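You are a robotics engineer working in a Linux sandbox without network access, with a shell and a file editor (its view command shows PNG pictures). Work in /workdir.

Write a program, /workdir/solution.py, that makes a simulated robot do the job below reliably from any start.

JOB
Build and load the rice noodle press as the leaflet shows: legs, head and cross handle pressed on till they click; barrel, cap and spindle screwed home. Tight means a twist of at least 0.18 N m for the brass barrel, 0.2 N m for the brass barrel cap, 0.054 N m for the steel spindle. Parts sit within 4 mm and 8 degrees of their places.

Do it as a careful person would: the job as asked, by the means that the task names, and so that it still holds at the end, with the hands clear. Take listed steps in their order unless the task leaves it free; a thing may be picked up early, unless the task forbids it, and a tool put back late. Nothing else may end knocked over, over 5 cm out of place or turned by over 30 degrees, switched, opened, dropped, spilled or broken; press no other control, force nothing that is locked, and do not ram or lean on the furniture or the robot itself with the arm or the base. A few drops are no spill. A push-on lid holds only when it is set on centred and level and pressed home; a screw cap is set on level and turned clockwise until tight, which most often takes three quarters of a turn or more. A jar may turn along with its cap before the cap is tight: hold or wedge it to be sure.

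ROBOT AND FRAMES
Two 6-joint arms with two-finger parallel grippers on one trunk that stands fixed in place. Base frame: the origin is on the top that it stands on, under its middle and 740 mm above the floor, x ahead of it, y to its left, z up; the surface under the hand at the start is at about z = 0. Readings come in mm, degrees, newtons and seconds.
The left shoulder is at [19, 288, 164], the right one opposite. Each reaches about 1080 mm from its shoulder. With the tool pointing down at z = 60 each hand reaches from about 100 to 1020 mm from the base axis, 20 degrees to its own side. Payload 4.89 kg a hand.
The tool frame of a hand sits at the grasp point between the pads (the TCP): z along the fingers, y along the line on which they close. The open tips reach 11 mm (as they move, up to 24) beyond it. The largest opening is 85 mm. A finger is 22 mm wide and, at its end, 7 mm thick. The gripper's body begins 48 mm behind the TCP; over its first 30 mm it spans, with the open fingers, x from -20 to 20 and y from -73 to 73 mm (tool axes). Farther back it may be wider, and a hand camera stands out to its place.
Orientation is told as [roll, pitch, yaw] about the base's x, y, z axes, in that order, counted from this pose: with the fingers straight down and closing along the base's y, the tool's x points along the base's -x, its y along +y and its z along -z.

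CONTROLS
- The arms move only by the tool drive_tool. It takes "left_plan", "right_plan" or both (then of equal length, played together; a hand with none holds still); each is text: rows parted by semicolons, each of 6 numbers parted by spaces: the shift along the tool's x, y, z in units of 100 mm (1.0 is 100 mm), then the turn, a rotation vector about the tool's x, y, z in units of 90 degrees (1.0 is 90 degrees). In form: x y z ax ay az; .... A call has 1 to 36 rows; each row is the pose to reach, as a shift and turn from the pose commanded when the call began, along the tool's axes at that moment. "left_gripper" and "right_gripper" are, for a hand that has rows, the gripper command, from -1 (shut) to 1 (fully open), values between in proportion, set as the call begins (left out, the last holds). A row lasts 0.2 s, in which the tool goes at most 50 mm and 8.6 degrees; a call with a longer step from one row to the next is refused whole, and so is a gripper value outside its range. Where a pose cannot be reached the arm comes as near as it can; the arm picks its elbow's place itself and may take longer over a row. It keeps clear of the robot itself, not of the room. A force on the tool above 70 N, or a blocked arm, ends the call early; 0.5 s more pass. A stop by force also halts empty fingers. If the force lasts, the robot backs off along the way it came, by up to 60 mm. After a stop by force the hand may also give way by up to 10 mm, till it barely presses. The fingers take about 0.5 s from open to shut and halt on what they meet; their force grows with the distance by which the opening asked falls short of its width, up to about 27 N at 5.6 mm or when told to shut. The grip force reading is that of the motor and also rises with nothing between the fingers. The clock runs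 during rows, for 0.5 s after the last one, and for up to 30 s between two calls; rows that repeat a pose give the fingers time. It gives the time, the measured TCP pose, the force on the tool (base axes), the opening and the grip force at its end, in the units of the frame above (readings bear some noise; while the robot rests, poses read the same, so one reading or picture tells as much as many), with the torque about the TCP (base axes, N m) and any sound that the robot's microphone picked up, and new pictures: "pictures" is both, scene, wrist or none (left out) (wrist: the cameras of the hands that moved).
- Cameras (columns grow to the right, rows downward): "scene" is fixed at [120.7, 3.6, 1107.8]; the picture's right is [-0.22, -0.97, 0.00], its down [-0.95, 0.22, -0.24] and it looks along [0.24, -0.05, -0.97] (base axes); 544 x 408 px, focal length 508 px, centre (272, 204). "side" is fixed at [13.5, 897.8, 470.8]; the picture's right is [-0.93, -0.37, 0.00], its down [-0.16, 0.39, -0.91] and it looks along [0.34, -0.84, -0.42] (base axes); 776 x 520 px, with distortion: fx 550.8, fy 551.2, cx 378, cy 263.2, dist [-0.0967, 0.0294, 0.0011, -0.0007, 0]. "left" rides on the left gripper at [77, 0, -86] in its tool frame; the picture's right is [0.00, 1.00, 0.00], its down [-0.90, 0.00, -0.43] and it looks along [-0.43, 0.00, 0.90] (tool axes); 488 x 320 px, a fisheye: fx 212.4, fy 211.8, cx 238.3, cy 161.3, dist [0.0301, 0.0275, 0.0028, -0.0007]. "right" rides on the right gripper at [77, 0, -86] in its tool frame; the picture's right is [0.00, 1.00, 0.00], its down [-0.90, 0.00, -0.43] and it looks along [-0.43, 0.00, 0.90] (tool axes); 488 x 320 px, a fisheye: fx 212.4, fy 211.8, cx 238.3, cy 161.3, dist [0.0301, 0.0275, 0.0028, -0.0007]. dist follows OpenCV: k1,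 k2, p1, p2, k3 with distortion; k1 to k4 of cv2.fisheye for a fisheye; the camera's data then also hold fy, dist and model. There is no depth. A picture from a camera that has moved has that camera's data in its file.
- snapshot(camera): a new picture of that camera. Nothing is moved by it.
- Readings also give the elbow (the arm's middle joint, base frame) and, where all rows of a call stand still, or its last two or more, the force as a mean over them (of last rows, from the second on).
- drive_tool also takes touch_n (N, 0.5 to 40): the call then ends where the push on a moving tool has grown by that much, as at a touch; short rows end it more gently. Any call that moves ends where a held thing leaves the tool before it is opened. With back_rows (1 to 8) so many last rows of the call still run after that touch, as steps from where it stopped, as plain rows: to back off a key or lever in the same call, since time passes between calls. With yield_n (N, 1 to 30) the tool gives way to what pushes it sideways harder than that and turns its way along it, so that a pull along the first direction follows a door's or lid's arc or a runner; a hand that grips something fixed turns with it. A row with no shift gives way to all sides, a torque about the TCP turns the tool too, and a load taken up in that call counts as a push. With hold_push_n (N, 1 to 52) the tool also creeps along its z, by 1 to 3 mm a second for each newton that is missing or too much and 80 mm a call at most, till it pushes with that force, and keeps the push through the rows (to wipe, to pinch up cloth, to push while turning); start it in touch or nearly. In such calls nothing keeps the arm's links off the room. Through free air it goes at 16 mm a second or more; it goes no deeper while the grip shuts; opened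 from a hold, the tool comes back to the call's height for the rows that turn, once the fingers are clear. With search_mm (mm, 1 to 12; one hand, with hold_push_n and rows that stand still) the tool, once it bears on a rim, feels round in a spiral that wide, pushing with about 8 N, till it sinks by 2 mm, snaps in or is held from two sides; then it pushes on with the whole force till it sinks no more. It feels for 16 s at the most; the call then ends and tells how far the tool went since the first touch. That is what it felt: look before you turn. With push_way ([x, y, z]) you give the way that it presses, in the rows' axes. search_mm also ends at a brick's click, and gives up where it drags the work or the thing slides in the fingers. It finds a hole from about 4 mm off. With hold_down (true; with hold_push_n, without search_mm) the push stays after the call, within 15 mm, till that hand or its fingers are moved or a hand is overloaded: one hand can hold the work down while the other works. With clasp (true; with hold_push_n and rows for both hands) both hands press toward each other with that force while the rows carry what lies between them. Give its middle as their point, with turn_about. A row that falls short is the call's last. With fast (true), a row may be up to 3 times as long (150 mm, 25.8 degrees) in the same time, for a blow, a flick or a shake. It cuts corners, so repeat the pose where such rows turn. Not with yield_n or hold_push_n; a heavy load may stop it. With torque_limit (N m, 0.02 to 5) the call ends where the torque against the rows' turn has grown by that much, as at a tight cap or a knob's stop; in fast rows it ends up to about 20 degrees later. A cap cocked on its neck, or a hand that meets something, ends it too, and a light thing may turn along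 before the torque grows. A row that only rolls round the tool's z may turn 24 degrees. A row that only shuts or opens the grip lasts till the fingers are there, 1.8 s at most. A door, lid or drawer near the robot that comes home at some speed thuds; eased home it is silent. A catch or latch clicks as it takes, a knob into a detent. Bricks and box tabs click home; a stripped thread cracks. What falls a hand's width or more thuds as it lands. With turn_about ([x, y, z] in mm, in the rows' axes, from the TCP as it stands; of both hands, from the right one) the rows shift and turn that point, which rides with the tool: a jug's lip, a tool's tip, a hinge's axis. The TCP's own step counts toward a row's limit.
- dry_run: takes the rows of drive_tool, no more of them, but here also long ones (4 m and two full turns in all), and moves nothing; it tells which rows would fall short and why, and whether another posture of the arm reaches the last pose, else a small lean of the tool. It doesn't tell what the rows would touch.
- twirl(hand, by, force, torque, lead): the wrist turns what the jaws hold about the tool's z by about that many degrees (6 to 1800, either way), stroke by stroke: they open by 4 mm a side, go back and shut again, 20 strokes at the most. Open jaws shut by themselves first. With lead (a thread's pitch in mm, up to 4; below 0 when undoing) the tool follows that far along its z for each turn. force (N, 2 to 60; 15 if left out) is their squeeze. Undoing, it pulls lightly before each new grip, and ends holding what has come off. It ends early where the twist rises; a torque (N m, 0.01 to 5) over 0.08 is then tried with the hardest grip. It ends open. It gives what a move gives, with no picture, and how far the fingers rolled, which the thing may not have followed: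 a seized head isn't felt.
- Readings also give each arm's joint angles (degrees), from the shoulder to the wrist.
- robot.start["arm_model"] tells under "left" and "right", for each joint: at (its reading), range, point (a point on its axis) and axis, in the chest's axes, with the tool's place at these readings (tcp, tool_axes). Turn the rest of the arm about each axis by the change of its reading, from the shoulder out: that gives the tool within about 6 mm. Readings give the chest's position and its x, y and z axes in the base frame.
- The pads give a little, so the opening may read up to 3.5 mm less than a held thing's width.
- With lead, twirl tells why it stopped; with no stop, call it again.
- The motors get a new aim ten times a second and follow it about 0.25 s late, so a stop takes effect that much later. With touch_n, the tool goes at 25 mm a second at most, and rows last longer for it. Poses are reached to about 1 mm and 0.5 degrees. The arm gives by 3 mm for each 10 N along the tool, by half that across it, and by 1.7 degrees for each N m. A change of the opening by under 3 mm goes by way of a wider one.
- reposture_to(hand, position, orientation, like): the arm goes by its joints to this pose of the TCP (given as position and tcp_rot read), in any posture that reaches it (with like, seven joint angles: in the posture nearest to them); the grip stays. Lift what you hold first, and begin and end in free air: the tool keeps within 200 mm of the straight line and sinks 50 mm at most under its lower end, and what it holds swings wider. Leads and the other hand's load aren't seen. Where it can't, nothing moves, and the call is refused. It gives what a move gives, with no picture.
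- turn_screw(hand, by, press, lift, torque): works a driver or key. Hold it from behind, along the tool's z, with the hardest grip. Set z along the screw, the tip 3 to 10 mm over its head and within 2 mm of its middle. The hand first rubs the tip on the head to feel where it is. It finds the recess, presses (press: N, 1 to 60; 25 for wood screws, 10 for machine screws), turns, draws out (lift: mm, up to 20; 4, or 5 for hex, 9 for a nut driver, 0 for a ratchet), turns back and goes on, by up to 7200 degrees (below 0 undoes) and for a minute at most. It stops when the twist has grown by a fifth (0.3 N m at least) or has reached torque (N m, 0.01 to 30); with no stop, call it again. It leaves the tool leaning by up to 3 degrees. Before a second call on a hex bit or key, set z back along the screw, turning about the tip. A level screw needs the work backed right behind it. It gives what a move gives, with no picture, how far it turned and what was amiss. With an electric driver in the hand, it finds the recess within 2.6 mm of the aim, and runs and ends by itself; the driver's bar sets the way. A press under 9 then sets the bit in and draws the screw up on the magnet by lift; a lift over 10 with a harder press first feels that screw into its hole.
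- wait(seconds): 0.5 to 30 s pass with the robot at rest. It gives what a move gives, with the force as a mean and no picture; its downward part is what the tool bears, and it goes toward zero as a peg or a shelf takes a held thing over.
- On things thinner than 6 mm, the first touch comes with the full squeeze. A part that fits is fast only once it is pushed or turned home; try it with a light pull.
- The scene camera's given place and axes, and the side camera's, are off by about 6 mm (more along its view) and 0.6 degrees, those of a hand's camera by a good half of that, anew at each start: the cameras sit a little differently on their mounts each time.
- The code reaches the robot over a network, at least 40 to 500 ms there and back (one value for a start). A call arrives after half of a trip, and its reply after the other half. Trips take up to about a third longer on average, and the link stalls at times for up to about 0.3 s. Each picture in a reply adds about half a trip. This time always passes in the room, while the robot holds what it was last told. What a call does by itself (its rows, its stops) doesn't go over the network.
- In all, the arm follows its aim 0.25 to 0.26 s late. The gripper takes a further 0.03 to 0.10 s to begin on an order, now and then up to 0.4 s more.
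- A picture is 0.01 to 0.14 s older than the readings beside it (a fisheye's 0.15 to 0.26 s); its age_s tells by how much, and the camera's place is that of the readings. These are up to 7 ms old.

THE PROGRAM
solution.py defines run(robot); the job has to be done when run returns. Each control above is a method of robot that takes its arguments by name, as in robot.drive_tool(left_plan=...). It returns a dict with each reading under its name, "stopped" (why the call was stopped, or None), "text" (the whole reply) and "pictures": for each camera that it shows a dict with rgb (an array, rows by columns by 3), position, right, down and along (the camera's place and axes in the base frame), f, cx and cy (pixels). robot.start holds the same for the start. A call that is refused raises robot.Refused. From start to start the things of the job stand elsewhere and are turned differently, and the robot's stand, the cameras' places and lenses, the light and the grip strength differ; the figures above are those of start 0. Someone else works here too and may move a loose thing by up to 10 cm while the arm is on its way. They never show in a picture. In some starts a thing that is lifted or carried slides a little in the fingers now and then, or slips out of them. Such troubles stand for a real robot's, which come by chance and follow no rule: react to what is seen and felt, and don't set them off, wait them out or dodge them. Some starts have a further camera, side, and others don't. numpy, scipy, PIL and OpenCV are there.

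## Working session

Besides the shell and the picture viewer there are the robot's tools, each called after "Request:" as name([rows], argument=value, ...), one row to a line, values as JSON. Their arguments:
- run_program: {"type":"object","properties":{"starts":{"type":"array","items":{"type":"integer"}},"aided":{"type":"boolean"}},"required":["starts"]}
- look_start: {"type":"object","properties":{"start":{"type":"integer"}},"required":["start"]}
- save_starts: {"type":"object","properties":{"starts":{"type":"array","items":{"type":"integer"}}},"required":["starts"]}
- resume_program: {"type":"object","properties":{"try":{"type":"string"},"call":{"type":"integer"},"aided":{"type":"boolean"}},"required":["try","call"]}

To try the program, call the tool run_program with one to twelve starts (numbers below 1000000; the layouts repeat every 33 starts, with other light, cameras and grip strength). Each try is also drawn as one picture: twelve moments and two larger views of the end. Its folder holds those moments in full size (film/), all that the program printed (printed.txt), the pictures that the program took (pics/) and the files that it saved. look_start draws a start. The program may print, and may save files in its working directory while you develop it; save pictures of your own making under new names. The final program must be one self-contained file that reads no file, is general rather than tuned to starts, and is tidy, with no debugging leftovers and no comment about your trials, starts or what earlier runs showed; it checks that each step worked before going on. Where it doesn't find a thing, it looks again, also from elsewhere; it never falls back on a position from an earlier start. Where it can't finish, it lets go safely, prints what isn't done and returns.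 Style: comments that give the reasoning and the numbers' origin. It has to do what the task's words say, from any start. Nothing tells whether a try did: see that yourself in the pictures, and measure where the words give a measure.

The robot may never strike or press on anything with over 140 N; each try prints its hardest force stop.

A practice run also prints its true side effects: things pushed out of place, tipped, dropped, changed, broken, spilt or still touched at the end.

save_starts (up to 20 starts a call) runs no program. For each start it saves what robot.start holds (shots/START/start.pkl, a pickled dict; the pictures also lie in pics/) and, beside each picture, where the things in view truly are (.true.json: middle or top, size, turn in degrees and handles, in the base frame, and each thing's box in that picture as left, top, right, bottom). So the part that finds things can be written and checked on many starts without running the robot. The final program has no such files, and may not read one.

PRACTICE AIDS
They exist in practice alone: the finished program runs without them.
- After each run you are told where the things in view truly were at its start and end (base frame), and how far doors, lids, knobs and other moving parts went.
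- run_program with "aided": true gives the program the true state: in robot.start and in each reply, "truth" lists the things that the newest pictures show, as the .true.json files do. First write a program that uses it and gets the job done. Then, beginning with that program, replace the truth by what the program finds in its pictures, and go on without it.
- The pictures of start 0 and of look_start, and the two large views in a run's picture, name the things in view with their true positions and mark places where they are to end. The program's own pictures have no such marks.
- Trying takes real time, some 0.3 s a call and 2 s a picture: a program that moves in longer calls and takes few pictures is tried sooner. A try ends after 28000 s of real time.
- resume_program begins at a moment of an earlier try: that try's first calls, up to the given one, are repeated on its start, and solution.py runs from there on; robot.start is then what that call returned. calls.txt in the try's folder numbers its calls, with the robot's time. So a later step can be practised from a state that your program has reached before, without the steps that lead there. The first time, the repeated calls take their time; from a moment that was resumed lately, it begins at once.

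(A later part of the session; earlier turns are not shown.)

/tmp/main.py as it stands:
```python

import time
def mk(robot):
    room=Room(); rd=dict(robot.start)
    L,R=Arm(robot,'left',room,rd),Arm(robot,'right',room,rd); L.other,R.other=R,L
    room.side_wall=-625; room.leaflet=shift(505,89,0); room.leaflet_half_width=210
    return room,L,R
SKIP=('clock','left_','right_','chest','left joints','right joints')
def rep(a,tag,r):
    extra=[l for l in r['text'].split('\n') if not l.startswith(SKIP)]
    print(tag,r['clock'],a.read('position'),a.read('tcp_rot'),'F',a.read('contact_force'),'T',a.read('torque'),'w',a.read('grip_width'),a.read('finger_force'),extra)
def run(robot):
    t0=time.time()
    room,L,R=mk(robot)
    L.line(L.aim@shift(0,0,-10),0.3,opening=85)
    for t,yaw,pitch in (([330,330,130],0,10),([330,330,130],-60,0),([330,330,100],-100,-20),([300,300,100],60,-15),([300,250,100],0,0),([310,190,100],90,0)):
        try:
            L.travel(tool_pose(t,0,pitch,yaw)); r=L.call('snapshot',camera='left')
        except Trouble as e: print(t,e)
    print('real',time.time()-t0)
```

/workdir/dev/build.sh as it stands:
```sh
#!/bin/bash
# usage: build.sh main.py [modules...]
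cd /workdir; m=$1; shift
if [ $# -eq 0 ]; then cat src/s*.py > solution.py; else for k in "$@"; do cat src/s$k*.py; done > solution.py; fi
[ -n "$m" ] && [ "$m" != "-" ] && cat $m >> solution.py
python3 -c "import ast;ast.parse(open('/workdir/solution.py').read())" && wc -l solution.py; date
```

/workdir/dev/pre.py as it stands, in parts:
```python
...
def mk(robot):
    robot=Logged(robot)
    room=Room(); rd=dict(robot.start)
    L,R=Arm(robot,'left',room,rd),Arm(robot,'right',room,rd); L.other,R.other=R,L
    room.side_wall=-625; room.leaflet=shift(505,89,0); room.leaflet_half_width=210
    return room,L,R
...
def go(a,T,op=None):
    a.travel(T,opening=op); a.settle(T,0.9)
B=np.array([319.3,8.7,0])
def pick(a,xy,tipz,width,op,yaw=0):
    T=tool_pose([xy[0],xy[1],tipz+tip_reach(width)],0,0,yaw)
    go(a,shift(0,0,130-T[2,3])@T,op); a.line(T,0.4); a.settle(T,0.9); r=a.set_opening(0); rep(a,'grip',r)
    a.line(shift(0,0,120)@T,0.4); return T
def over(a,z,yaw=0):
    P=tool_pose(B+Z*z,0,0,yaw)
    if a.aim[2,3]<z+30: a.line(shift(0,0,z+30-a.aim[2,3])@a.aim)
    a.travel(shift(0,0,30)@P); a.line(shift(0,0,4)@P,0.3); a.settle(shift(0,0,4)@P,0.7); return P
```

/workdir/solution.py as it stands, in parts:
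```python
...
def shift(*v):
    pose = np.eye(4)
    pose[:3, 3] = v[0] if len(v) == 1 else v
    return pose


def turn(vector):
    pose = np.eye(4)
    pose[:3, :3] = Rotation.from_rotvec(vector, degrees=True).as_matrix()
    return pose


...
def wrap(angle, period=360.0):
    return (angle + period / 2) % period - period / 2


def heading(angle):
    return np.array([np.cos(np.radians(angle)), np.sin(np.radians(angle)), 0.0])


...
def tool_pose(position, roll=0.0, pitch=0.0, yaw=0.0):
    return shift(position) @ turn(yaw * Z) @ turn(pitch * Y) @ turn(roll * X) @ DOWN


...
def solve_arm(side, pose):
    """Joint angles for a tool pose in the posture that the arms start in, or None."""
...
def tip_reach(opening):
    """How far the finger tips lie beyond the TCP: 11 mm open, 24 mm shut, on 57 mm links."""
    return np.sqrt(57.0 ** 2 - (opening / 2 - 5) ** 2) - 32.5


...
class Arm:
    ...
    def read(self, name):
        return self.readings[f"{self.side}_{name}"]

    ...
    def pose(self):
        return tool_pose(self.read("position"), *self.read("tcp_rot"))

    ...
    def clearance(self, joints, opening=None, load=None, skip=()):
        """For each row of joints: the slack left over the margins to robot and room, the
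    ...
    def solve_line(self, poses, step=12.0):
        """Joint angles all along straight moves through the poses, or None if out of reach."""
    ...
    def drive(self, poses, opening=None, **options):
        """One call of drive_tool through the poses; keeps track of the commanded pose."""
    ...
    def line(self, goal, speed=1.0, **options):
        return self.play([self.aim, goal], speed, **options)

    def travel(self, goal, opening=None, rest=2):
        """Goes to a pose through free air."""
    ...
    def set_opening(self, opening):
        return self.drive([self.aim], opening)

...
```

Request:
resume_program(try="014_start0", call=92, aided=true)

```text
start 0: the program ran to its end; ended at 213 s after 44 calls; force stops 0; side effects: np head is still touched; picture: runs/019_start0/film.png
truly, at the start (base frame, mm): noodle press base middle [320.0, 9.0, 11.0], turned -93.0 degrees; noodle dish middle [230.0, 188.0, 21.0], turned -143.0 degrees; pierced brass disc middle [238.0, -150.0, 23.0], turned -90.0 degrees; rice dough roll middle [428.0, -364.0, 29.0], turned -73.0 degrees; wooden piston middle [168.0, -163.0, 13.0], turned 173.0 degrees; steel leg middle [413.0, 332.0, 50.0], turned -89.0 degrees; steel leg middle [414.0, 262.0, 50.0], turned -89.0 degrees; steel leg middle [414.0, 192.0, 50.0], turned -89.0 degrees; three-armed press head middle [270.0, 386.0, 24.0], turned -118.0 degrees; brass barrel middle [422.0, -219.0, 46.0], turned 165.0 degrees; brass barrel cap middle [246.0, -234.0, 23.0], turned -135.0 degrees; steel spindle middle [393.0, -126.0, 44.0], turned 117.0 degrees; cross handle middle [323.0, -295.0, 27.0], turned -90.0 degrees; noodle press leaflet middle [601.0, 89.0, 133.0], turned -92.0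 degrees; press barrel board middle [328.0, -240.0, 17.0], turned -90.0 degrees; press frame board middle [323.0, 282.0, 12.0], turned -89.0 degrees
truly, at the end (base frame, mm): noodle press base middle [318.0, 9.0, 11.0], turned -93.0 degrees; noodle dish middle [320.0, 9.0, 19.0], turned -143.0 degrees; pierced brass disc middle [238.0, -150.0, 23.0], turned -90.0 degrees; rice dough roll middle [428.0, -364.0, 29.0], turned -73.0 degrees; wooden piston middle [168.0, -163.0, 13.0], turned 173.0 degrees; steel leg middle [279.0, -51.0, 47.0], turned -89.0 degrees; steel leg middle [285.0, 73.0, 47.0], turned -89.0 degrees; steel leg middle [390.0, 6.0, 47.0], turned -89.0 degrees; three-armed press head middle [335.0, 7.0, 94.0], turned -93.0 degrees; brass barrel middle [422.0, -219.0, 46.0], turned 165.0 degrees; brass barrel cap middle [246.0, -234.0, 23.0], turned -135.0 degrees; steel spindle middle [393.0, -126.0, 44.0], turned 117.0 degrees; cross handle middle [323.0, -295.0, 27.0], turned -90.0 degrees; press barrel board middle [328.0, -240.0, 17.0], turned -90.0 degrees; noodle press leaflet middle [601.0, 89.0, 133.0], turned -92.0 degrees; press frame board middle [323.0, 281.0, 12.0], turned -89.0 degrees
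[1.9, -0.3, -2.2] [-0.02, 0.02, 0.02]
dn [325.1, 8.8, 108.9] [1.6, -0.3, -2.1] [-0.01, 0.03, 0.02]
dn [325.2, 8.2, 108.5] [1.5, 2.0, -1.6] [0.09, 0.03, 0.01]
dn [325.0, 8.5, 107.5] [2.6, 0.5, -0.4] [0.03, 0.01, -0.02]
dn [325.2, 8.6, 106.8] [2.3, 1.8, 0.4] [-0.07, 0.02, 0.05]
dn [325.0, 8.7, 106.8] [3.6, 0.0, 0.7] [-0.03, 0.02, 0.03]
dn [326.1, 8.7, 105.8] [4.7, -0.9, 0.5] [-0.14, -0.1, -0.13] heard: snap
dn [326.1, 8.7, 105.7] [4.1, 2.9, 5.5] [0.14, -0.05, -0.08]
dn [326.1, 8.7, 105.7] [1.8, -0.2, 7.9] [0.22, 0.01, -0.06]
dn [326.1, 8.7, 105.6] [1.4, 4.0, 10.9] [0.03, 0.0, -0.05]
dn [326.1, 8.6, 105.6] [1.2, 4.9, 14.1] [0.05, 0.09, 0.01]
dn [325.8, 8.7, 104.8] [2.0, 5.1, 15.4] [0.1, 0.06, -0.05]
dn [326.0, 8.7, 104.0] [1.0, 4.3, 15.3] [0.06, 0.04, 0.01]
dn [325.7, 8.6, 103.0] [1.3, 4.1, 15.4] [0.07, 0.03, -0.05]
dn [325.8, 8.7, 102.3] [2.6, 4.3, 14.9] [0.05, 0.07, 0.0]
dn [325.6, 8.8, 101.0] [4.5, 4.3, 14.9] [-0.01, 0.08, -0.02]
   truth steel leg [280.0, -51.0, 47.0] -89.0 0 [11.0, 83.0]
   truth steel leg [286.0, 73.0, 47.0] -89.0 0 [11.0, 83.0]
   truth steel leg [391.0, 6.0, 47.0] -89.0 0 [11.0, 83.0]
   truth three-armed press head [337.0, 8.0, 85.0] -93.0 0 [73.0, 96.0]
up [325.6, 8.8, 101.0] [2.2, 4.1, 10.6] [-0.01, 0.05, -0.04]
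up [325.6, 8.8, 101.0] [1.4, -0.2, 8.3] [0.13, 0.0, -0.05]
up [325.6, 8.8, 101.0] [2.5, -0.8, 5.1] [0.24, 0.01, -0.1]
up [325.5, 8.8, 100.9] [3.3, -0.6, 3.0] [0.33, 0.01, -0.03]
up [325.4, 8.8, 100.8] [4.7, -1.6, -1.4] [0.07, -0.1, -0.19]
up [325.4, 8.8, 100.8] [2.9, 3.9, -1.1] [-0.11, 0.01, 0.16]
up [325.3, 8.8, 100.8] [5.3, 2.1, -3.7] [-0.44, -0.11, 0.05]
up [325.2, 8.8, 100.9] [6.4, 3.3, -4.5] [-0.2, -0.07, 0.16]
up [325.2, 8.8, 101.0] [6.2, 0.8, -6.9] [0.17, -0.09, -0.03]
up [324.5, 8.9, 101.2] [8.3, 1.6, -11.2] [-0.19, -0.15, 0.08]
up [324.4, 8.9, 101.3] [6.6, 0.4, -11.1] [0.17, -0.18, -0.08]
up [323.1, 7.5, 105.1] [-0.6, 0.3, -3.3] [0.01, -0.02, 0.03] heard: pop, pop
up [323.2, 7.8, 106.7] [1.2, 1.0, -2.3] [0.0, -0.03, 0.01]
up [323.8, 7.7, 108.2] [0.2, 0.3, -3.2] [0.01, -0.03, 0.02]
up [323.8, 7.6, 109.3] [-0.6, -0.8, -3.1] [0.01, -0.04, -0.02]
up [323.8, 7.7, 110.7] [0.4, 0.4, -2.9] [0.01, -0.04, 0.02]
   truth noodle press base [318.0, 9.0, 11.0] -93.0 0 [0.0, 21.0]
   truth steel leg [279.0, -51.0, 47.0] -89.0 0 [11.0, 83.0]
   truth steel leg [285.0, 73.0, 47.0] -89.0 0 [11.0, 83.0]
   truth steel leg [390.0, 6.0, 47.0] -89.0 0 [11.0, 83.0]
   truth three-armed press head [335.0, 7.0, 94.0] -93.0 0 [82.0, 106.0]
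```

```bash
cd /workdir; head -12 runs/019_start0/printed.txt; grep -n "heard" runs/01[2-7]_start0/log.txt | cut -c1-150
```

```text
dn [325.1, 8.3, 118.2] [0.6, -0.5, -4.3] [0.03, 0.0, 0.01]
dn [324.8, 7.3, 117.4] [0.3, 0.1, -2.8] [0.0, -0.05, 0.0]
dn [324.7, 7.2, 116.4] [0.7, 0.3, -3.0] [-0.02, -0.04, 0.01]
dn [324.3, 7.3, 115.6] [0.7, -0.4, -2.9] [0.02, -0.04, -0.01]
dn [324.3, 7.4, 114.8] [0.8, 0.5, -3.4] [0.02, -0.06, 0.0]
dn [324.3, 7.5, 113.9] [0.6, -0.2, -2.0] [-0.06, -0.03, -0.02]
dn [324.5, 7.6, 113.6] [0.1, 0.8, -0.9] [-0.02, -0.07, 0.04]
dn [324.8, 7.7, 112.1] [0.8, 1.2, -2.8] [0.05, -0.06, 0.08] heard: pop
dn [324.7, 7.9, 111.0] [0.5, 0.5, -2.1] [0.04, -0.07, 0.06]
dn [324.5, 7.8, 109.4] [-0.5, 0.1, -2.7] [0.0, -0.03, 0.04] heard: pop
dn [325.1, 8.8, 108.9] [1.9, -0.3, -2.2] [-0.02, 0.02, 0.02]
dn [325.1, 8.8, 108.9] [1.6, -0.3, -2.1] [-0.01, 0.03, 0.02]
runs/012_start0/log.txt:35:    >> ['heard: snap', "stopped in row 9 (left hand): the force on the tool changed by as much as was asked; the commanded 
runs/012_start0/log.txt:72:    >> ['heard: snap', "stopped in row 8 (left hand): the force on the tool changed by as much as was asked; the commanded 
runs/012_start0/log.txt:109:    >> ['heard: snap', "stopped in row 7 (left hand): the force on the tool changed by as much as was asked; the commanded
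runs/015_start0/log.txt:3:    >> ['heard: pop, pop', "stopped in row 7 (left hand): the force on the tool changed by as much as was asked; the command
runs/015_start0/log.txt:8:    >> ['heard: pop, snap']
runs/016_start0/log.txt:36:    >> ['heard: snap, snap']
runs/016_start0/log.txt:69:    >> ['heard: pop, pop, pop', "stopped in row 6 (right hand): the force on the tool changed by as much as was asked; the 
runs/016_start0/log.txt:74:    >> ['heard: pop, snap', 'fingers rolled: 180.0', 'strokes: 3', 'stopped: it has come off its thread and is still held']
runs/016_start0/log.txt:79:    >> ['heard: snap', 'fingers rolled: 110.0', 'strokes: 3', 'stopped: it has come off its thread and is still held']
runs/016_start0/log.txt:84:    >> ['heard: pop, pop', 'fingers rolled: 86.0', 'strokes: 2', 'stopped: it has come off its thread and is still held']
runs/017_start0/log.txt:3:    >> ['heard: pop, pop']
runs/017_start0/log.txt:10:    >> ['heard: pop']
runs/017_start0/log.txt:37:    >> ['heard: snap']
runs/017_start0/log.txt:40:    >> ['heard: pop, snap']
runs/017_start0/log.txt:91:    >> ['heard: snap']
runs/017_start0/log.txt:96:    >> ['heard: snap']
runs/017_start0/log.txt:99:    >> ['heard: pop, pop']
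runs/017_start0/log.txt:112:    >> ['heard: snap, snap, snap, snap']
```

```bash
cd /workdir; grep -B2 "heard" runs/017_start0/log.txt | cut -c1-170
```

```text
#1 t=239.8 drive_tool {'right_plan': '8r[0.00014 -0.00014 -0.08000 0.00000 0.00000 0.00000]'}
    right [316.8, 6.7, 175.3] [-0.1, 0.1, 38.8] F[0.3, -0.3, -7.2] T[0.01, -0.01, 0.03] w50.2 g26.8
    >> ['heard: pop, pop']
--
#4 t=244.4 drive_tool {'torque_limit': 0.3, 'right_plan': '6r[-0.00000 0.00000 0.00500 -0.00000 0.00000 0.66667]'}
    right [317.4, 8.1, 169.1] [0.1, 0.1, -21.3] F[0.0, 3.3, 2.5] T[0.01, -0.02, 0.0] w50.2 g26.9
    >> ['heard: pop']
--
#17 t=262.6 drive_tool {'right_plan': '1r[0.00000 0.00000 0.00000 0.00000 0.00000 0.00000]', 'right_gripper': -1.0}
    right [317.3, 8.7, 168.3] [0.2, 0.0, 38.9] F[0.1, -0.3, 1.2] T[-0.03, 0.0, 0.02] w50.8 g27.1
    >> ['heard: snap']
#18 t=264.5 drive_tool {'torque_limit': 0.3, 'right_plan': '6r[0.00000 0.00000 0.00500 -0.00000 0.00000 0.66667]'}
    right [317.6, 8.0, 167.1] [0.2, 0.1, -21.2] F[0.6, 3.4, 2.3] T[0.22, 0.0, 0.01] w50.8 g26.8
    >> ['heard: pop, snap']
--
#43 t=298.2 drive_tool {'right_plan': '1r[0.00000 0.00000 0.00000 0.00000 0.00000 0.00000]', 'right_gripper': 0.41176470588235303}
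    right [318.4, 8.3, 164.0] [0.4, -0.1, -81.6] F[-0.1, -0.2, -0.2] T[0.0, -0.02, -0.02] w60.3 g0.1
    >> ['heard: snap']
--
#45 t=302.8 drive_tool {'right_plan': '1r[0.00000 0.00000 0.00000 0.00000 0.00000 0.00000]', 'right_gripper': -1.0}
    right [317.7, 7.6, 163.0] [0.0, 0.1, 38.8] F[-0.4, -0.6, -1.3] T[0.01, -0.01, 0.04] w50.2 g27.0
    >> ['heard: snap']
#46 t=304.7 drive_tool {'torque_limit': 0.3, 'right_plan': '6r[0.00000 -0.00000 0.00500 -0.00000 -0.00000 0.66667]'}
    right [318.0, 7.6, 162.9] [0.1, 0.2, -21.2] F[0.2, 0.7, 0.4] T[0.2, -0.02, 0.05] w50.2 g27.1
    >> ['heard: pop, pop']
--
#52 t=312.8 drive_tool {'right_plan': '1r[0.00000 0.00000 0.00000 0.00000 0.00000 0.00000]', 'right_gripper': -1.0}
    right [317.6, 7.9, 161.9] [-0.2, 0.1, 38.8] F[0.4, 0.9, 0.2] T[-0.09, -0.14, -0.03] w50.7 g26.7
    >> ['heard: snap, snap, snap, snap']
```

```bash
cd /workdir; cat >> dev/pre.py <<'EOF'
def H(r): return ' '.join(l for l in r['text'].split('\n') if l.startswith(('heard','fingers','stopped:')))
def TR(a,*names):
    r=a.robot.snapshot(camera='side')
    return [(t['yaw'],t['tilt'],t['foot_top_z']) for n in names for t in r['truth'] if t['name']==n]
def note(*a): open('notes.txt','a').write(' '.join(str(x) for x in a)+'\n')
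def screw(R,name,width,limit,push,n=20,stroke=120):
    for k in range(n):
        r=R.drive([R.aim@turn(Z*a) for a in range(20,stroke+1,20)],torque_limit=limit,hold_push_n=push)
        note('turn',R.read('position'),R.read('tcp_rot')[2],R.read('contact_force'),R.read('torque'),H(r),r['stopped'],TR(R,name,'noodle press base'))
        if r['stopped']: return
        r=R.set_opening(width+8); h=H(r)
        R.aim=tool_pose([B[0],B[1],R.pose[2,3]],0,0,R.read('tcp_rot')[2]) if 0 else R.aim
        T=tool_pose([B[0],B[1],R.pose[2,3]],0,0,R.read('tcp_rot')[2])
        R.line(T,0.3,rest=0)
        R.drive([R.aim@turn(-Z*a) for a in range(20,stroke+1,20)]); r=R.set_opening(0); note('   regrip',h,H(r),R.read('contact_force'))
def tighten(R,name,n=10,step=4):
    for k in range(n):
        r=R.drive([R.aim@turn(Z*step)]*6)
        note('tight',R.read('tcp_rot')[2],R.read('contact_force'),R.read('torque'),H(r),TR(R,name,'noodle press base'))
EOF
cat > dev/main_mech3.py <<'EOF'
def run(robot):
    room,L,R=mk(robot)
    L.set_opening(0)
    for k in range(3):
        e=B+72*heading(-3+120*k); yaw=wrap(-3+120*k,180)
        go(L,tool_pose(e+Z*(83+24+15),0,0,yaw))
        r=L.line(shift(0,0,-20)@L.aim,0.1,touch_n=3); note('eye touch',L.read('position'),H(r))
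        for f in (10,25):
            r=L.drive([L.aim]*6,hold_push_n=f); note('eye push',f,L.read('position'),L.read('contact_force'),H(r))
        r=L.line(shift(0,0,30)@L.aim,0.4); note('   up',H(r))
    L.travel(tool_pose([420,400,260]))
    pick(R,(238,-150),21.5,50,66)
    P=over(R,96+1.5+20.9)
    r=R.line(shift(0,0,-8)@P,0.05,touch_n=3); note('disc touch',R.read('position'),H(r),TR(R,'pierced brass disc'))
    r=R.set_opening(58); R.line(shift(0,0,60)@R.aim,0.5,pictures='wrist'); note(H(r),TR(R,'pierced brass disc'))
    pick(R,(422,-219),55,51,70)
    P=over(R,96+43+20.8,60)
    r=R.line(shift(0,0,-20)@P,0.05,touch_n=3); note('barrel touch',R.read('position'),H(r),TR(R,'brass barrel'))
    screw(R,'brass barrel',51,0.15,8)
    tighten(R,'brass barrel')
    R.set_opening(66); R.line(shift(0,0,60)@R.aim,0.5)
EOF
dev/build.sh dev/pre.py 1 4; cat dev/main_mech3.py >> solution.py
```

```text
541 solution.py
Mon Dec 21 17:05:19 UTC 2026
```

Request:
resume_program(try="015_start0", call=101, aided=true)

```text
start 0: the program ran to its end; ended at 351 s after 121 calls; force stops 0; side effects: none; picture: runs/020_start0/film.png
truly, at the start (base frame, mm): noodle press base middle [320.0, 9.0, 11.0], turned -93.0 degrees; noodle dish middle [230.0, 188.0, 21.0], turned -143.0 degrees; pierced brass disc middle [238.0, -150.0, 23.0], turned -90.0 degrees; rice dough roll middle [428.0, -364.0, 29.0], turned -73.0 degrees; wooden piston middle [168.0, -163.0, 13.0], turned 173.0 degrees; steel leg middle [413.0, 332.0, 50.0], turned -89.0 degrees; steel leg middle [414.0, 262.0, 50.0], turned -89.0 degrees; steel leg middle [414.0, 192.0, 50.0], turned -89.0 degrees; three-armed press head middle [270.0, 386.0, 24.0], turned -118.0 degrees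; brass barrel middle [422.0, -219.0, 46.0], turned 165.0 degrees; brass barrel cap middle [246.0, -234.0, 23.0], turned -135.0 degrees; steel spindle middle [393.0, -126.0, 44.0], turned 117.0 degrees; cross handle middle [323.0, -295.0, 27.0], turned -90.0 degrees; noodle press leaflet middle [601.0, 89.0, 133.0], turned -92.0 degrees; press barrel board middle [328.0, -240.0, 17.0], turned -90.0 degrees; press frame board middle [323.0, 282.0, 12.0], turned -89.0 degrees
truly, at the end (base frame, mm): noodle press base middle [318.0, 10.0, 11.0], turned -93.0 degrees; noodle dish middle [319.0, 10.0, 19.0], turned -143.0 degrees; pierced brass disc middle [318.0, 9.0, 84.0], turned -90.0 degrees; rice dough roll middle [428.0, -364.0, 29.0], turned -73.0 degrees; wooden piston middle [168.0, -163.0, 13.0], turned 173.0 degrees; steel leg middle [279.0, -51.0, 48.0], turned -93.0 degrees; steel leg middle [285.0, 73.0, 48.0], turned -85.0 degrees; steel leg middle [390.0, 6.0, 48.0], turned -90.0 degrees; three-armed press head middle [336.0, 8.0, 86.0], turned -93.0 degrees; brass barrel middle [318.0, 9.0, 121.0], turned -153.0 degrees; brass barrel cap middle [246.0, -234.0, 23.0], turned -135.0 degrees; steel spindle middle [393.0, -126.0, 44.0], turned 117.0 degrees; cross handle middle [323.0, -295.0, 27.0], turned -90.0 degrees; press frame board middle [323.0, 281.0, 12.0], turned -89.0 degrees; noodle press leaflet middle [601.0, 89.0, 133.0], turned -92.0 degrees; press barrel board middle [328.0, -240.0, 17.0], turned -90.0 degrees
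grip 25 [238.2, -149.4, 42.4] [0.0, -0.1, 0.1] F [0.2, 1.1, 0.1] T [-0.02, 0.0, 0.01] w 49.8 
grip 38 [422.6, -219.0, 75.8] [0.1, -0.2, 0.1] F [-0.5, 0.7, 0.0] T [-0.05, 0.02, 0.0] w 50.3
```

```bash
cd /workdir; cut -c1-260 $(ls -d runs/*|tail -1)/notes.txt
```

```text
eye touch [390.8, 5.6, 106.8] heard: snap
eye push 10 [390.9, 5.6, 106.8] [-1.8, 1.2, 10.6] 
eye push 25 [390.9, 5.5, 106.7] [-4.8, 4.1, 24.3] 
   up 
eye touch [285.8, 72.8, 106.9] heard: snap
eye push 10 [285.8, 72.5, 106.8] [-1.8, 4.2, 11.0] 
eye push 25 [285.8, 72.5, 106.7] [-4.5, 7.5, 25.2] 
   up 
eye touch [279.3, -51.9, 107.0] 
eye push 10 [280.0, -53.0, 106.8] [-1.8, 2.2, 10.1] 
eye push 25 [280.0, -53.0, 106.7] [-4.7, 6.3, 21.6] 
   up 
disc touch [319.7, 9.0, 117.5]  [(-90.0, 1, [95.0, 101.0])]
 [(-90.0, 0, [80.0, 86.0])]
barrel touch [319.5, 9.1, 156.4] heard: pop, pop [(-134.0, 0, [92.0, 160.0])]
turn [319.3, 8.8, 155.4] -60.3 [0.1, -1.4, 3.0] [0.03, 0.04, 0.01] heard: pop None [(106.0, 0, [91.0, 159.0]), (-93.0, 0, [0.0, 21.0])]
   regrip  heard: snap, snap [0.2, -0.3, -0.4]
turn [319.0, 8.7, 151.3] -60.1 [0.5, 2.6, 7.6] [-0.11, 0.04, 0.0] heard: pop, pop, pop None [(-14.0, 0, [91.0, 159.0]), (-93.0, 0, [0.0, 21.0])]
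   regrip heard: snap, snap  [-0.2, 0.9, 0.1]
turn [319.3, 8.4, 147.6] -60.2 [-0.8, -0.7, 7.2] [-0.03, 0.07, 0.05]  None [(-134.0, 0, [90.0, 158.0]), (-93.0, 0, [0.0, 21.0])]
   regrip   [0.5, -0.2, -1.1]
turn [319.3, 8.2, 144.2] -60.1 [-0.9, -0.1, 4.6] [-0.04, 0.0, 0.04] heard: pop, pop, pop None [(106.0, 0, [89.0, 157.0]), (-93.0, 0, [0.0, 21.0])]
   regrip heard: snap heard: snap, snap [0.1, -0.6, 2.9]
turn [318.4, 8.9, 141.2] -60.1 [-0.7, -2.0, 4.5] [0.07, -0.09, -0.01] heard: pop, pop, pop None [(-13.0, 0, [89.0, 157.0]), (-93.0, 0, [0.0, 21.0])]
   regrip heard: snap heard: pop [0.5, -0.6, 0.3]
turn [319.7, 8.5, 138.7] -60.2 [-1.8, -5.1, 5.0] [-0.01, -0.02, 0.01] heard: snap None [(-134.0, 0, [88.0, 156.0]), (-93.0, 0, [0.0, 21.0])]
   regrip   [-0.2, -0.3, -0.3]
turn [319.7, 8.5, 134.8] -60.3 [-2.1, -11.0, 6.4] [-0.23, -0.03, 0.0]  None [(108.0, 0, [88.0, 156.0]), (-93.0, 0, [0.0, 21.0])]
   regrip  heard: snap, snap [4.2, -2.0, -0.6]
turn [320.5, 7.1, 131.9] -60.2 [1.6, -15.1, 6.7] [-0.24, -0.04, 0.04]  None [(-12.0, 0, [87.0, 155.0]), (-93.0, 0, [0.0, 21.0])]
   regrip   [4.9, -1.2, 2.1]
turn [319.2, 9.5, 128.7] -60.0 [1.2, -14.6, 7.2] [-0.33, 0.04, 0.06]  None [(-138.0, 0, [86.0, 154.0]), (-93.0, 0, [0.0, 21.0])]
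   regrip   [5.0, -5.0, 2.3]
turn [321.1, 12.8, 127.8] 46.7 [-0.6, 0.4, 1.0] [0.1, 0.18, -0.23] heard: pop, pop, pop stopped in row 3 (right hand): the torque grew by the amount asked; the commanded pose is now the measured one [(-146.0, 0, [88.0, 156.0]), (-93.0, 0, [0.0, 21.0])]
tight 42.8 [0.1, -1.1, 2.1] [-0.04, -0.03, -0.03]  [(-150.0, 0, [87.0, 155.0]), (-93.0, 0, [0.0, 21.0])]
tight 39.1 [0.0, 0.4, 2.8] [0.0, -0.03, 0.1]  [(-153.0, 0, [87.0, 155.0]), (-93.0, 0, [0.0, 21.0])]
tight 35.0 [0.6, 0.0, 0.4] [0.01, 0.01, 0.11]  [(-157.0, 0, [87.0, 155.0]), (-93.0, 0, [0.0, 21.0])]
tight 31.3 [1.7, -1.6, 3.4] [-0.02, 0.03, 0.24]  [(-160.0, 0, [88.0, 156.0]), (-93.0, 0, [0.0, 21.0])]
tight 27.5 [2.1, -2.1, 2.8] [-0.01, -0.04, 0.38]  [(-163.0, 0, [88.0, 156.0]), (-93.0, 0, [0.0, 21.0])]
tight 23.4 [1.9, -2.1, 4.8] [-0.16, -0.03, 0.45]  [(-164.0, 0, [88.0, 156.0]), (-93.0, 0, [0.0, 21.0])]
tight 19.6 [2.6, -4.2, 3.1] [-0.22, -0.05, 0.43]  [(-165.0, 0, [88.0, 156.0]), (-93.0, 0, [0.0, 21.0])]
tight 15.6 [1.0, -4.6, 2.6] [0.0, -0.16, 0.42]  [(-165.0, 0, [88.0, 157.0]), (-93.0, 0, [0.0, 21.0])]
tight 11.5 [2.1, -4.4, 3.3] [-0.04, -0.02, 0.4]  [(-165.0, 0, [88.0, 157.0]), (-93.0, 0, [0.0, 21.0])]
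tight 7.3 [-1.8, -5.3, 4.2] [-0.31, -0.2, 0.29]  [(-165.0, 0, [88.0, 157.0]), (-93.0, 0, [0.0, 21.0])]
```

```bash
cd /workdir
cat >> dev/pre.py <<'EOF'
def screw(R,name,width,limit,n=20,stroke=160,lead=2.0):
    z=R.pose[2,3]
    for k in range(n):
        rows=[R.aim@turn(Z*a)@shift(0,0,a/360*lead) for a in range(20,stroke+1,20)]
        r=R.drive(rows,torque_limit=limit,**({'hold_push_n':4} if k==0 else {}))
        z=R.pose[2,3] if k==0 else z-stroke/360*lead
        note('turn',R.read('position'),R.read('tcp_rot')[2],R.read('contact_force'),R.read('torque'),H(r),bool(r['stopped']),TR(R,name,'noodle press base'))
        if r['stopped']: return
        r=R.set_opening(width+8); h=H(r)
        T=tool_pose([B[0],B[1],z],0,0,R.read('tcp_rot')[2])
        R.drive([T@turn(-Z*a) for a in range(20,stroke+1,20)]); r=R.set_opening(0); note('   regrip',h,H(r),R.read('contact_force'),R.read('grip_width'))
def eyes(L):
    L.set_opening(0)
    for k in range(3):
        az=-3+120*k; e=B+72*heading(az)
        T=tool_pose([0,0,0],0,20,az); T[:3,3]=e+Z*86-T[:3,2]*24
        if solve_arm('left',T) is None: T=T@turn(180*Z)
        L.line(shift(0,0,max(0,260-L.aim[2,3]))@L.aim); L.travel(shift(0,0,260-T[2,3])@T@shift(0,0,-20)); L.line(T@shift(0,0,-20)); L.line(shift(0,0,5)@T,0.3)
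        r=L.line(shift(0,0,-15)@L.aim,0.1,touch_n=10); note('eye touch',L.read('position'),H(r))
        r=L.line(T@shift(0,0,-20),0.4); note('   up',H(r))
    L.line(shift(0,0,max(0,260-L.aim[2,3]))@L.aim);L.travel(tool_pose([420,400,260]))
EOF
cat > dev/main_mech3.py <<'EOF'
def run(robot):
    room,L,R=mk(robot)
    L.travel(tool_pose([420,400,260]))
    pick(R,(238,-150),21.5,50,66)
    P=over(R,96+1.5+20.9)
    r=R.line(shift(0,0,-8)@P,0.05,touch_n=3)
    r=R.set_opening(58); R.line(shift(0,0,60)@R.aim,0.5); note(H(r),TR(R,'pierced brass disc'))
    pick(R,(422,-219),55,51,70)
    P=over(R,96+43+20.8,80)
    r=R.line(shift(0,0,-20)@P,0.05,touch_n=3); note('barrel touch',R.read('position'),H(r),TR(R,'brass barrel'))
    screw(R,'brass barrel',51,0.28)
    r=R.set_opening(66); R.line(shift(0,0,60)@R.aim,0.5,pictures='wrist'); note(H(r),TR(R,'brass barrel'))
    pick(R,(428,-364),31,36,56)
    P=over(R,154+19+tip_reach(36)); r=R.line(shift(0,0,-25)@P,0.08,touch_n=3); note('dough touch',R.read('position'),H(r),TR(R,'rice dough roll'))
    r=R.set_opening(48); R.line(shift(0,0,60)@R.aim,0.5,pictures='wrist'); note(H(r),TR(R,'rice dough roll'))
    pick(R,(168,-163),16,41,60)
    P=over(R,154+16+tip_reach(41)); r=R.line(shift(0,0,-25)@P,0.08,touch_n=3); note('piston touch',R.read('position'),H(r),TR(R,'wooden piston'))
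    r=R.set_opening(52); R.line(shift(0,0,60)@R.aim,0.5,pictures='wrist'); note(H(r),TR(R,'wooden piston'))
    pick(R,(246,-234),15,60,78)
    P=over(R,154+3+tip_reach(60),80); r=R.line(shift(0,0,-20)@P,0.05,touch_n=3); note('cap touch',R.read('position'),H(r),TR(R,'brass barrel cap'))
    screw(R,'brass barrel cap',60,0.28); tighten(R,'brass barrel cap',5)
    r=R.set_opening(76); R.line(shift(0,0,60)@R.aim,0.5,pictures='wrist'); note(H(r),TR(R,'brass barrel cap'))
    pick(R,(393,-126),50,22,42)
    P=over(R,168+38+tip_reach(22),80); r=R.line(shift(0,0,-30)@P,0.05,touch_n=3); note('spindle touch',R.read('position'),H(r),TR(R,'steel spindle'))
    screw(R,'steel spindle',22,0.09,30); tighten(R,'steel spindle',12,5)
    r=R.set_opening(40); R.line(shift(0,0,60)@R.aim,0.5,pictures='wrist'); t=TR(R,'steel spindle'); note(H(r),t)
    top=t[0][2][1]
    pick(R,(323,-295),21,22,42,90)
    P=over(R,top+2+tip_reach(22),-3); r=R.line(shift(0,0,-25)@P,0.05,touch_n=3); note('handle touch',R.read('position'),H(r),TR(R,'cross handle'))
    for f in (6,12,18):
        r=R.drive([R.aim]*6,hold_push_n=f); note('handle push',R.read('position'),R.read('contact_force'),H(r),TR(R,'cross handle'))
    r=R.set_opening(42); R.line(shift(0,0,60)@R.aim,0.5,pictures='wrist'); note(H(r),TR(R,'cross handle'))
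    R.travel(tool_pose([420,-400,300]))
    eyes(L)
EOF
dev/build.sh dev/pre.py 1 4; cat dev/main_mech3.py >> solution.py
```

```text
562 solution.py
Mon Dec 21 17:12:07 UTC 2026
```

Request:
resume_program(try="015_start0", call=101, aided=true)

```text
start 0: the program crashed; ended at 219 s after 33 calls; force stops 0; side effects: none; picture: runs/021_start0/film.png
truly, at the start (base frame, mm): noodle press base middle [320.0, 9.0, 11.0], turned -93.0 degrees; noodle dish middle [230.0, 188.0, 21.0], turned -143.0 degrees; pierced brass disc middle [238.0, -150.0, 23.0], turned -90.0 degrees; rice dough roll middle [428.0, -364.0, 29.0], turned -73.0 degrees; wooden piston middle [168.0, -163.0, 13.0], turned 173.0 degrees; steel leg middle [413.0, 332.0, 50.0], turned -89.0 degrees; steel leg middle [414.0, 262.0, 50.0], turned -89.0 degrees; steel leg middle [414.0, 192.0, 50.0], turned -89.0 degrees; three-armed press head middle [270.0, 386.0, 24.0], turned -118.0 degrees; brass barrel middle [422.0, -219.0, 46.0], turned 165.0 degrees; brass barrel cap middle [246.0, -234.0, 23.0], turned -135.0 degrees; steel spindle middle [393.0, -126.0, 44.0], turned 117.0 degrees; cross handle middle [323.0, -295.0, 27.0], turned -90.0 degrees; noodle press leaflet middle [601.0, 89.0, 133.0], turned -92.0 degrees; press barrel board middle [328.0, -240.0, 17.0], turned -90.0 degrees; press frame board middle [323.0, 282.0, 12.0], turned -89.0 degrees
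truly, at the end (base frame, mm): noodle press base middle [319.0, 9.0, 11.0], turned -93.0 degrees; noodle dish middle [321.0, 9.0, 19.0], turned -143.0 degrees; pierced brass disc middle [318.0, 10.0, 83.0], turned -90.0 degrees; rice dough roll middle [428.0, -364.0, 29.0], turned -73.0 degrees; wooden piston middle [168.0, -163.0, 13.0], turned 173.0 degrees; steel leg middle [280.0, -51.0, 47.0], turned -90.0 degrees; steel leg middle [286.0, 73.0, 47.0], turned -89.0 degrees; steel leg middle [391.0, 6.0, 47.0], turned -89.0 degrees; three-armed press head middle [337.0, 8.0, 85.0], turned -93.0 degrees; brass barrel middle [423.0, -221.0, 46.0], turned 170.0 degrees; brass barrel cap middle [246.0, -234.0, 23.0], turned -135.0 degrees; steel spindle middle [393.0, -126.0, 44.0], turned 117.0 degrees; cross handle middle [323.0, -295.0, 27.0], turned -90.0 degrees; press barrel board middle [328.0, -240.0, 17.0], turned -90.0 degrees; noodle press leaflet middle [601.0, 89.0, 133.0], turned -92.0 degrees; press frame board middle [323.0, 281.0, 12.0], turned -89.0 degrees
grip 6 [238.1, -150.2, 42.9] [0.1, -0.1, 0.0] F [-1.3, -0.3, -0.3] T [-0.01, 0.01, -0.02] w 50.0 
grip 22 [421.4, -219.1, 76.0] [0.0, 0.3, 0.1] F [0.4, 0.9, 0.6] T [0.0, 0.01, -0.01] w 50.4 
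Traceback (most recent call last):
  File "solution.py", line 573, in run
    screw(R,'brass barrel',51,0.28)
    ~~~~~^^^^^^^^^^^^^^^^^^^^^^^^^^
  File "solution.py", line 552, in screw
    R.drive([T@turn(-Z*a) for a in range(20,stroke+1,20)]); r=R.set_opening(0); note('   regrip',h,H(r),R.read('contact_force'),R.read('grip_width'))
    ~~~~~~~^^^^^^^^^^^^^^^^^^^^^^^^^^^^^^^^^^^^^^^^^^^^^^^
  File "solution.py", line 391, in drive
    reply = self.call("drive_tool", **options)
  File "solution.py", line 294, in call
    reply = getattr(self.robot, control)(**arguments)
  File "solution.py", line 488, in f
    try: r=getattr(s.r,name)(**a)
           ~~~~~~~~~~~~~~~~~^^^^^
Refused: row 1 steps farther than a row can; nothing moved
```

```bash
cd /workdir; cut -c1-220 $(ls -d runs/*|tail -1)/notes.txt | sed 's/, (-93.0, 0, \[0.0, 21.0\])//'
```

```text
 [(-90.0, 0, [80.0, 86.0])]
barrel touch [317.1, 7.3, 139.1]  [(170.0, 0, [12.0, 80.0])]
turn [317.6, 7.2, 126.7] -80.0 [0.0, -0.3, 0.9] [-0.05, 0.02, 0.01]  False [(170.0, 0, [12.0, 80.0])]
```

```bash
cd /workdir; grep -A1 "^#2[2-4] " runs/021_start0/log.txt | cut -c1-200; python3 - <<'EOF'
s=open('/workdir/dev/pre.py').read()
s=s.replace("""        R.drive([T@turn(-Z*a) for a in range(20,stroke+1,20)]); r=R.set""","""        R.drive([T]+[T@turn(-Z*a) for a in range(20,stroke+1,20)]); r=R.set""")
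s+='''
pick0=pick
def pick(a,name,tipz,width,op,yaw=0):
    for k in range(4):
        t=[t for t in a.robot.snapshot(camera='side')['truth']+a.robot.snapshot(camera='scene')['truth'] if t['name']==name][0]
        pick0(a,t['centre'],t['foot_top_z'][0]+tipz,width,op,yaw)
        if a.opening>width-4: return
        note('SLIP',name,a.opening,TR(a,name))
'''
open('/workdir/dev/pre.py','w').write(s)
s=open('/workdir/dev/main_mech3.py').read()
s=s.replace("(238,-150),21.5","'pierced brass disc',1.5").replace("(422,-219),55","'brass barrel',43").replace("(428,-364),31","'rice dough roll',19").replace("(168,-163),16","'wooden piston',16").replace("(246,-234),15","'brass barrel cap',3").replace("(393,-126),50","'steel spindle',38").replace("(323,-295),21","'cross handle',2")
open('/workdir/dev/main_mech3.py','w').write(s)
EOF
dev/build.sh dev/pre.py 1 4; cat dev/main_mech3.py >> solution.py
```

```text
#22 t=200.2 drive_tool {'right_plan': '1r[0.00000 0.00000 0.00000 0.00000 0.00000 0.00000]', 'right_gripper': -1.0}
    right [421.4, -219.1, 76.0] [0.0, 0.3, 0.1] F[0.4, 0.9, 0.6] T[0.0, 0.01, -0.01] w50.4 g27.0
#23 t=202.8 drive_tool {'right_plan': '11r[0.00014 -0.00000 -1.19893 -0.00000 -0.00167 0.00056]'}
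    right [421.4, -217.4, 177.8] [0.1, 0.0, 0.0] F[0.0, 0.0, -0.1] T[0.01, -0.02, -0.03] w0.0 g20.7
--
#24 t=204.1 drive_tool {'right_plan': '3r[0.00000 0.00021 -0.12000 0.00000 0.00000 0.00000]'}
    right [421.3, -218.3, 190.7] [0.1, 0.0, 0.1] F[-0.1, 0.3, 0.8] T[0.01, 0.01, 0.03] w0.0 g21.1
570 solution.py
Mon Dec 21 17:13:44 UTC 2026
```

Request:
resume_program(try="015_start0", call=101, aided=true)

```text
start 0: the program crashed; ended at 313 s after 98 calls; force stops 0; side effects: none; picture: runs/022_start0/film.png
truly, at the start (base frame, mm): noodle press base middle [320.0, 9.0, 11.0], turned -93.0 degrees; noodle dish middle [230.0, 188.0, 21.0], turned -143.0 degrees; pierced brass disc middle [238.0, -150.0, 23.0], turned -90.0 degrees; rice dough roll middle [428.0, -364.0, 29.0], turned -73.0 degrees; wooden piston middle [168.0, -163.0, 13.0], turned 173.0 degrees; steel leg middle [413.0, 332.0, 50.0], turned -89.0 degrees; steel leg middle [414.0, 262.0, 50.0], turned -89.0 degrees; steel leg middle [414.0, 192.0, 50.0], turned -89.0 degrees; three-armed press head middle [270.0, 386.0, 24.0], turned -118.0 degrees; brass barrel middle [422.0, -219.0, 46.0], turned 165.0 degrees; brass barrel cap middle [246.0, -234.0, 23.0], turned -135.0 degrees; steel spindle middle [393.0, -126.0, 44.0], turned 117.0 degrees; cross handle middle [323.0, -295.0, 27.0], turned -90.0 degrees; noodle press leaflet middle [601.0, 89.0, 133.0], turned -92.0 degrees; press barrel board middle [328.0, -240.0, 17.0], turned -90.0 degrees; press frame board middle [323.0, 282.0, 12.0], turned -89.0 degrees
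truly, at the end (base frame, mm): noodle press base middle [319.0, 9.0, 11.0], turned -93.0 degrees; noodle dish middle [321.0, 9.0, 19.0], turned -143.0 degrees; pierced brass disc middle [319.0, 8.0, 83.0], turned -89.0 degrees; rice dough roll middle [320.0, 11.0, 103.0], turned -81.0 degrees; wooden piston middle [168.0, -163.0, 13.0], turned 173.0 degrees; steel leg middle [280.0, -51.0, 47.0], turned -89.0 degrees; steel leg middle [286.0, 73.0, 47.0], turned -91.0 degrees; steel leg middle [391.0, 5.0, 47.0], turned -91.0 degrees; three-armed press head middle [337.0, 8.0, 85.0], turned -93.0 degrees; brass barrel middle [319.0, 9.0, 120.0], turned -128.0 degrees; brass barrel cap middle [246.0, -234.0, 23.0], turned -135.0 degrees; steel spindle middle [393.0, -126.0, 44.0], turned 117.0 degrees; cross handle middle [323.0, -295.0, 27.0], turned -90.0 degrees; press barrel board middle [328.0, -240.0, 17.0], turned -90.0 degrees; press frame board middle [323.0, 281.0, 12.0], turned -89.0 degrees; noodle press leaflet middle [601.0, 89.0, 133.0], turned -92.0 degrees
grip 10 [238.2, -150.0, 41.6] [-0.1, 0.0, -0.1] F [-0.3, 0.5, 0.2] T [0.01, -0.03, -0.01] w 50.0 
grip 18 [238.6, -152.7, 42.7] [0.0, -0.2, -0.1] F [-0.9, -0.7, 3.4] T [0.0, 0.01, 0.02] w 50.1 
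grip 32 [421.9, -219.3, 75.6] [0.1, 0.1, 0.4] F [0.3, 1.2, 0.0] T [0.03, 0.02, -0.01] w 50.2 
grip 83 [428.4, -364.8, 54.5] [0.2, -0.3, 0.1] F [0.7, -0.7, -0.3] T [-0.01, 0.03, 0.02] w 36.5 
Traceback (most recent call last):
  File "solution.py", line 586, in run
    pick(R,'wooden piston',16,41,60)
    ~~~~^^^^^^^^^^^^^^^^^^^^^^^^^^^^
  File "solution.py", line 568, in pick
    pick0(a,t['centre'],t['foot_top_z'][0]+tipz,width,op,yaw)
    ~~~~~^^^^^^^^^^^^^^^^^^^^^^^^^^^^^^^^^^^^^^^^^^^^^^^^^^^^
  File "solution.py", line 517, in pick
    go(a,shift(0,0,130-T[2,3])@T,op); a.line(T,0.4); a.settle(T,0.9); r=a.set_opening(0); rep(a,'grip',r)
    ~~^^^^^^^^^^^^^^^^^^^^^^^^^^^^^^
  File "solution.py", line 513, in go
    a.travel(T,opening=op); a.settle(T,0.9)
    ~~~~~~~~^^^^^^^^^^^^^^
  File "solution.py", line 436, in travel
    raise Trouble(f"the {self.side} arm is stopped on its way")
<run_path>.Trouble: the right arm is stopped on its way
```

```bash
cd /workdir; cut -c1-220 $(ls -d runs/*|tail -1)/notes.txt | sed 's/, (-93.0, 0, \[0.0, 21.0\])//'
```

```text
SLIP pierced brass disc 0.0 [(-89.0, 0, [20.0, 26.0])]
 [(-89.0, 0, [80.0, 86.0])]
barrel touch [318.9, 9.0, 163.0] heard: pop, pop, snap, snap [(-112.0, 0, [92.0, 160.0])]
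turn [319.6, 9.2, 162.2] -80.0 [-0.6, 0.5, 0.3] [0.01, 0.0, 0.04]  False [(89.0, 0, [91.0, 159.0])]
   regrip heard: snap, pop heard: pop [0.0, 0.1, -0.1] 50.4
turn [318.8, 8.6, 160.2] -80.2 [0.4, 2.2, -0.4] [0.01, -0.12, 0.03] heard: pop False [(-71.0, 0, [90.0, 159.0])]
   regrip heard: snap heard: snap, snap [-0.4, 0.4, 1.1] 51.1
turn [318.9, 8.1, 159.3] -80.0 [0.7, 2.0, -0.5] [-0.04, -0.09, 0.01] heard: pop, pop, pop False [(128.0, 0, [89.0, 157.0])]
   regrip heard: pop, snap heard: snap, snap [0.0, 0.8, 0.0] 50.6
turn [318.6, 8.8, 157.9] -79.8 [0.8, -0.4, 1.1] [0.02, 0.03, 0.01] heard: pop False [(-32.0, 0, [89.0, 157.0])]
   regrip   [-0.2, -0.2, 0.8] 50.6
turn [318.4, 8.3, 156.7] -79.8 [0.8, 1.3, -0.6] [0.12, -0.05, 0.0] heard: pop, pop, snap False [(168.0, 0, [88.0, 156.0])]
   regrip heard: snap, snap heard: snap [-3.1, 1.8, 0.7] 50.8
turn [319.4, 9.1, 156.3] -80.0 [-0.8, 2.0, -0.2] [0.08, -0.02, -0.02] heard: pop, pop, pop, pop False [(7.0, 0, [87.0, 155.0])]
   regrip  heard: snap, snap, snap [0.1, 3.6, 0.8] 50.8
turn [319.5, 8.6, 157.5] -57.2 [-0.4, 0.1, 3.1] [-0.01, -0.01, -0.39] heard: pop, pop, pop True [(-119.0, 0, [88.0, 156.0])]
 [(-128.0, 0, [87.0, 155.0])]
dough touch [320.4, 9.0, 177.9] heard: snap, snap, snap, snap [(-73.0, 1, [135.0, 170.0])]
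 [(-81.0, 0, [86.0, 120.0])]
```

```bash
cd /workdir; tail -4 runs/022_start0/log.txt | cut -c1-300; python3 - <<'EOF'
s=open('/workdir/dev/pre.py').read()
s=s.replace("""    T=tool_pose([xy[0],xy[1],tipz+tip_reach(width)],0,0,yaw)
""","""    def sl(y):
        T=tool_pose([xy[0],xy[1],tipz+tip_reach(width)],0,0,y); q=a.solve_line([shift(0,0,120)@T,T])
        return -99 if q is None else min(a.clearance(q,op)[0].min(),10)-abs(y)*.01
    yaw=max(range(-180,180,15) if yaw==0 else (90,-90),key=sl); note('yaw',yaw,sl(yaw))
    T=tool_pose([xy[0],xy[1],tipz+tip_reach(width)],0,0,yaw)
""")
s=s.replace("r=R.drive(rows,torque_limit=limit,**({'hold_push_n':4} if k==0 else {}))","r=R.drive(rows+rows[-1:]*2,**({'hold_push_n':4} if k==0 else {}))")
s=s.replace("        if r['stopped']: return\n        r=R.set_opening(width+8); h=H(r)\n        T=tool_pose([B[0],B[1],z]","        if R.read('torque')[2]>limit: return\n        r=R.set_opening(width+8); h=H(r)\n        T=tool_pose([B[0],B[1],z]")
s=s.replace("; note('   regrip',h,H(r),R.read('contact_force'),R.read('grip_width'))","")
open('/workdir/dev/pre.py','w').write(s)
s=open('/workdir/dev/main_mech3.py').read()
s=s.replace("; tighten(R,'brass barrel cap',5)","").replace("; tighten(R,'steel spindle',12,5)","; tighten(R,'steel spindle',8,-3); tighten(R,'steel spindle',8,3)").replace("22,0.09,30","22,0.08,30")
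open('/workdir/dev/main_mech3.py','w').write(s)
EOF
dev/build.sh dev/pre.py 1 4; cat dev/main_mech3.py >> solution.py
```

```text
    >> ['the right forearm leant on something, up to 57 N', 'hardest press of base, trunk or arm so far: 51 N', 'stops so far: 1', 'stopped in row 9 (right hand): the arm was blocked (forearm on something outside); the commanded pose is now the measured one']
#98 t=312.4 drive_tool {'right_plan': '5r[0.13225 -0.25750 0.11591 -0.00111 -0.00223 -0.00333]', 'right_gripper': 0.41176470588235303}
    right [177.4, -131.7, 137.6] [-0.1, 0.2, -0.3] F[-0.1, -0.1, -0.5] T[-0.02, 0.01, -0.04] w59.9 g0.0
    >> ['the right forearm leant on something, up to 24 N', 'hardest press of base, trunk or arm so far: 51 N', 'stops so far: 2', 'stopped in row 3 (right hand): the arm was blocked; the commanded pose is now the measured one']
574 solution.py
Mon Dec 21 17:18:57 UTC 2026
```

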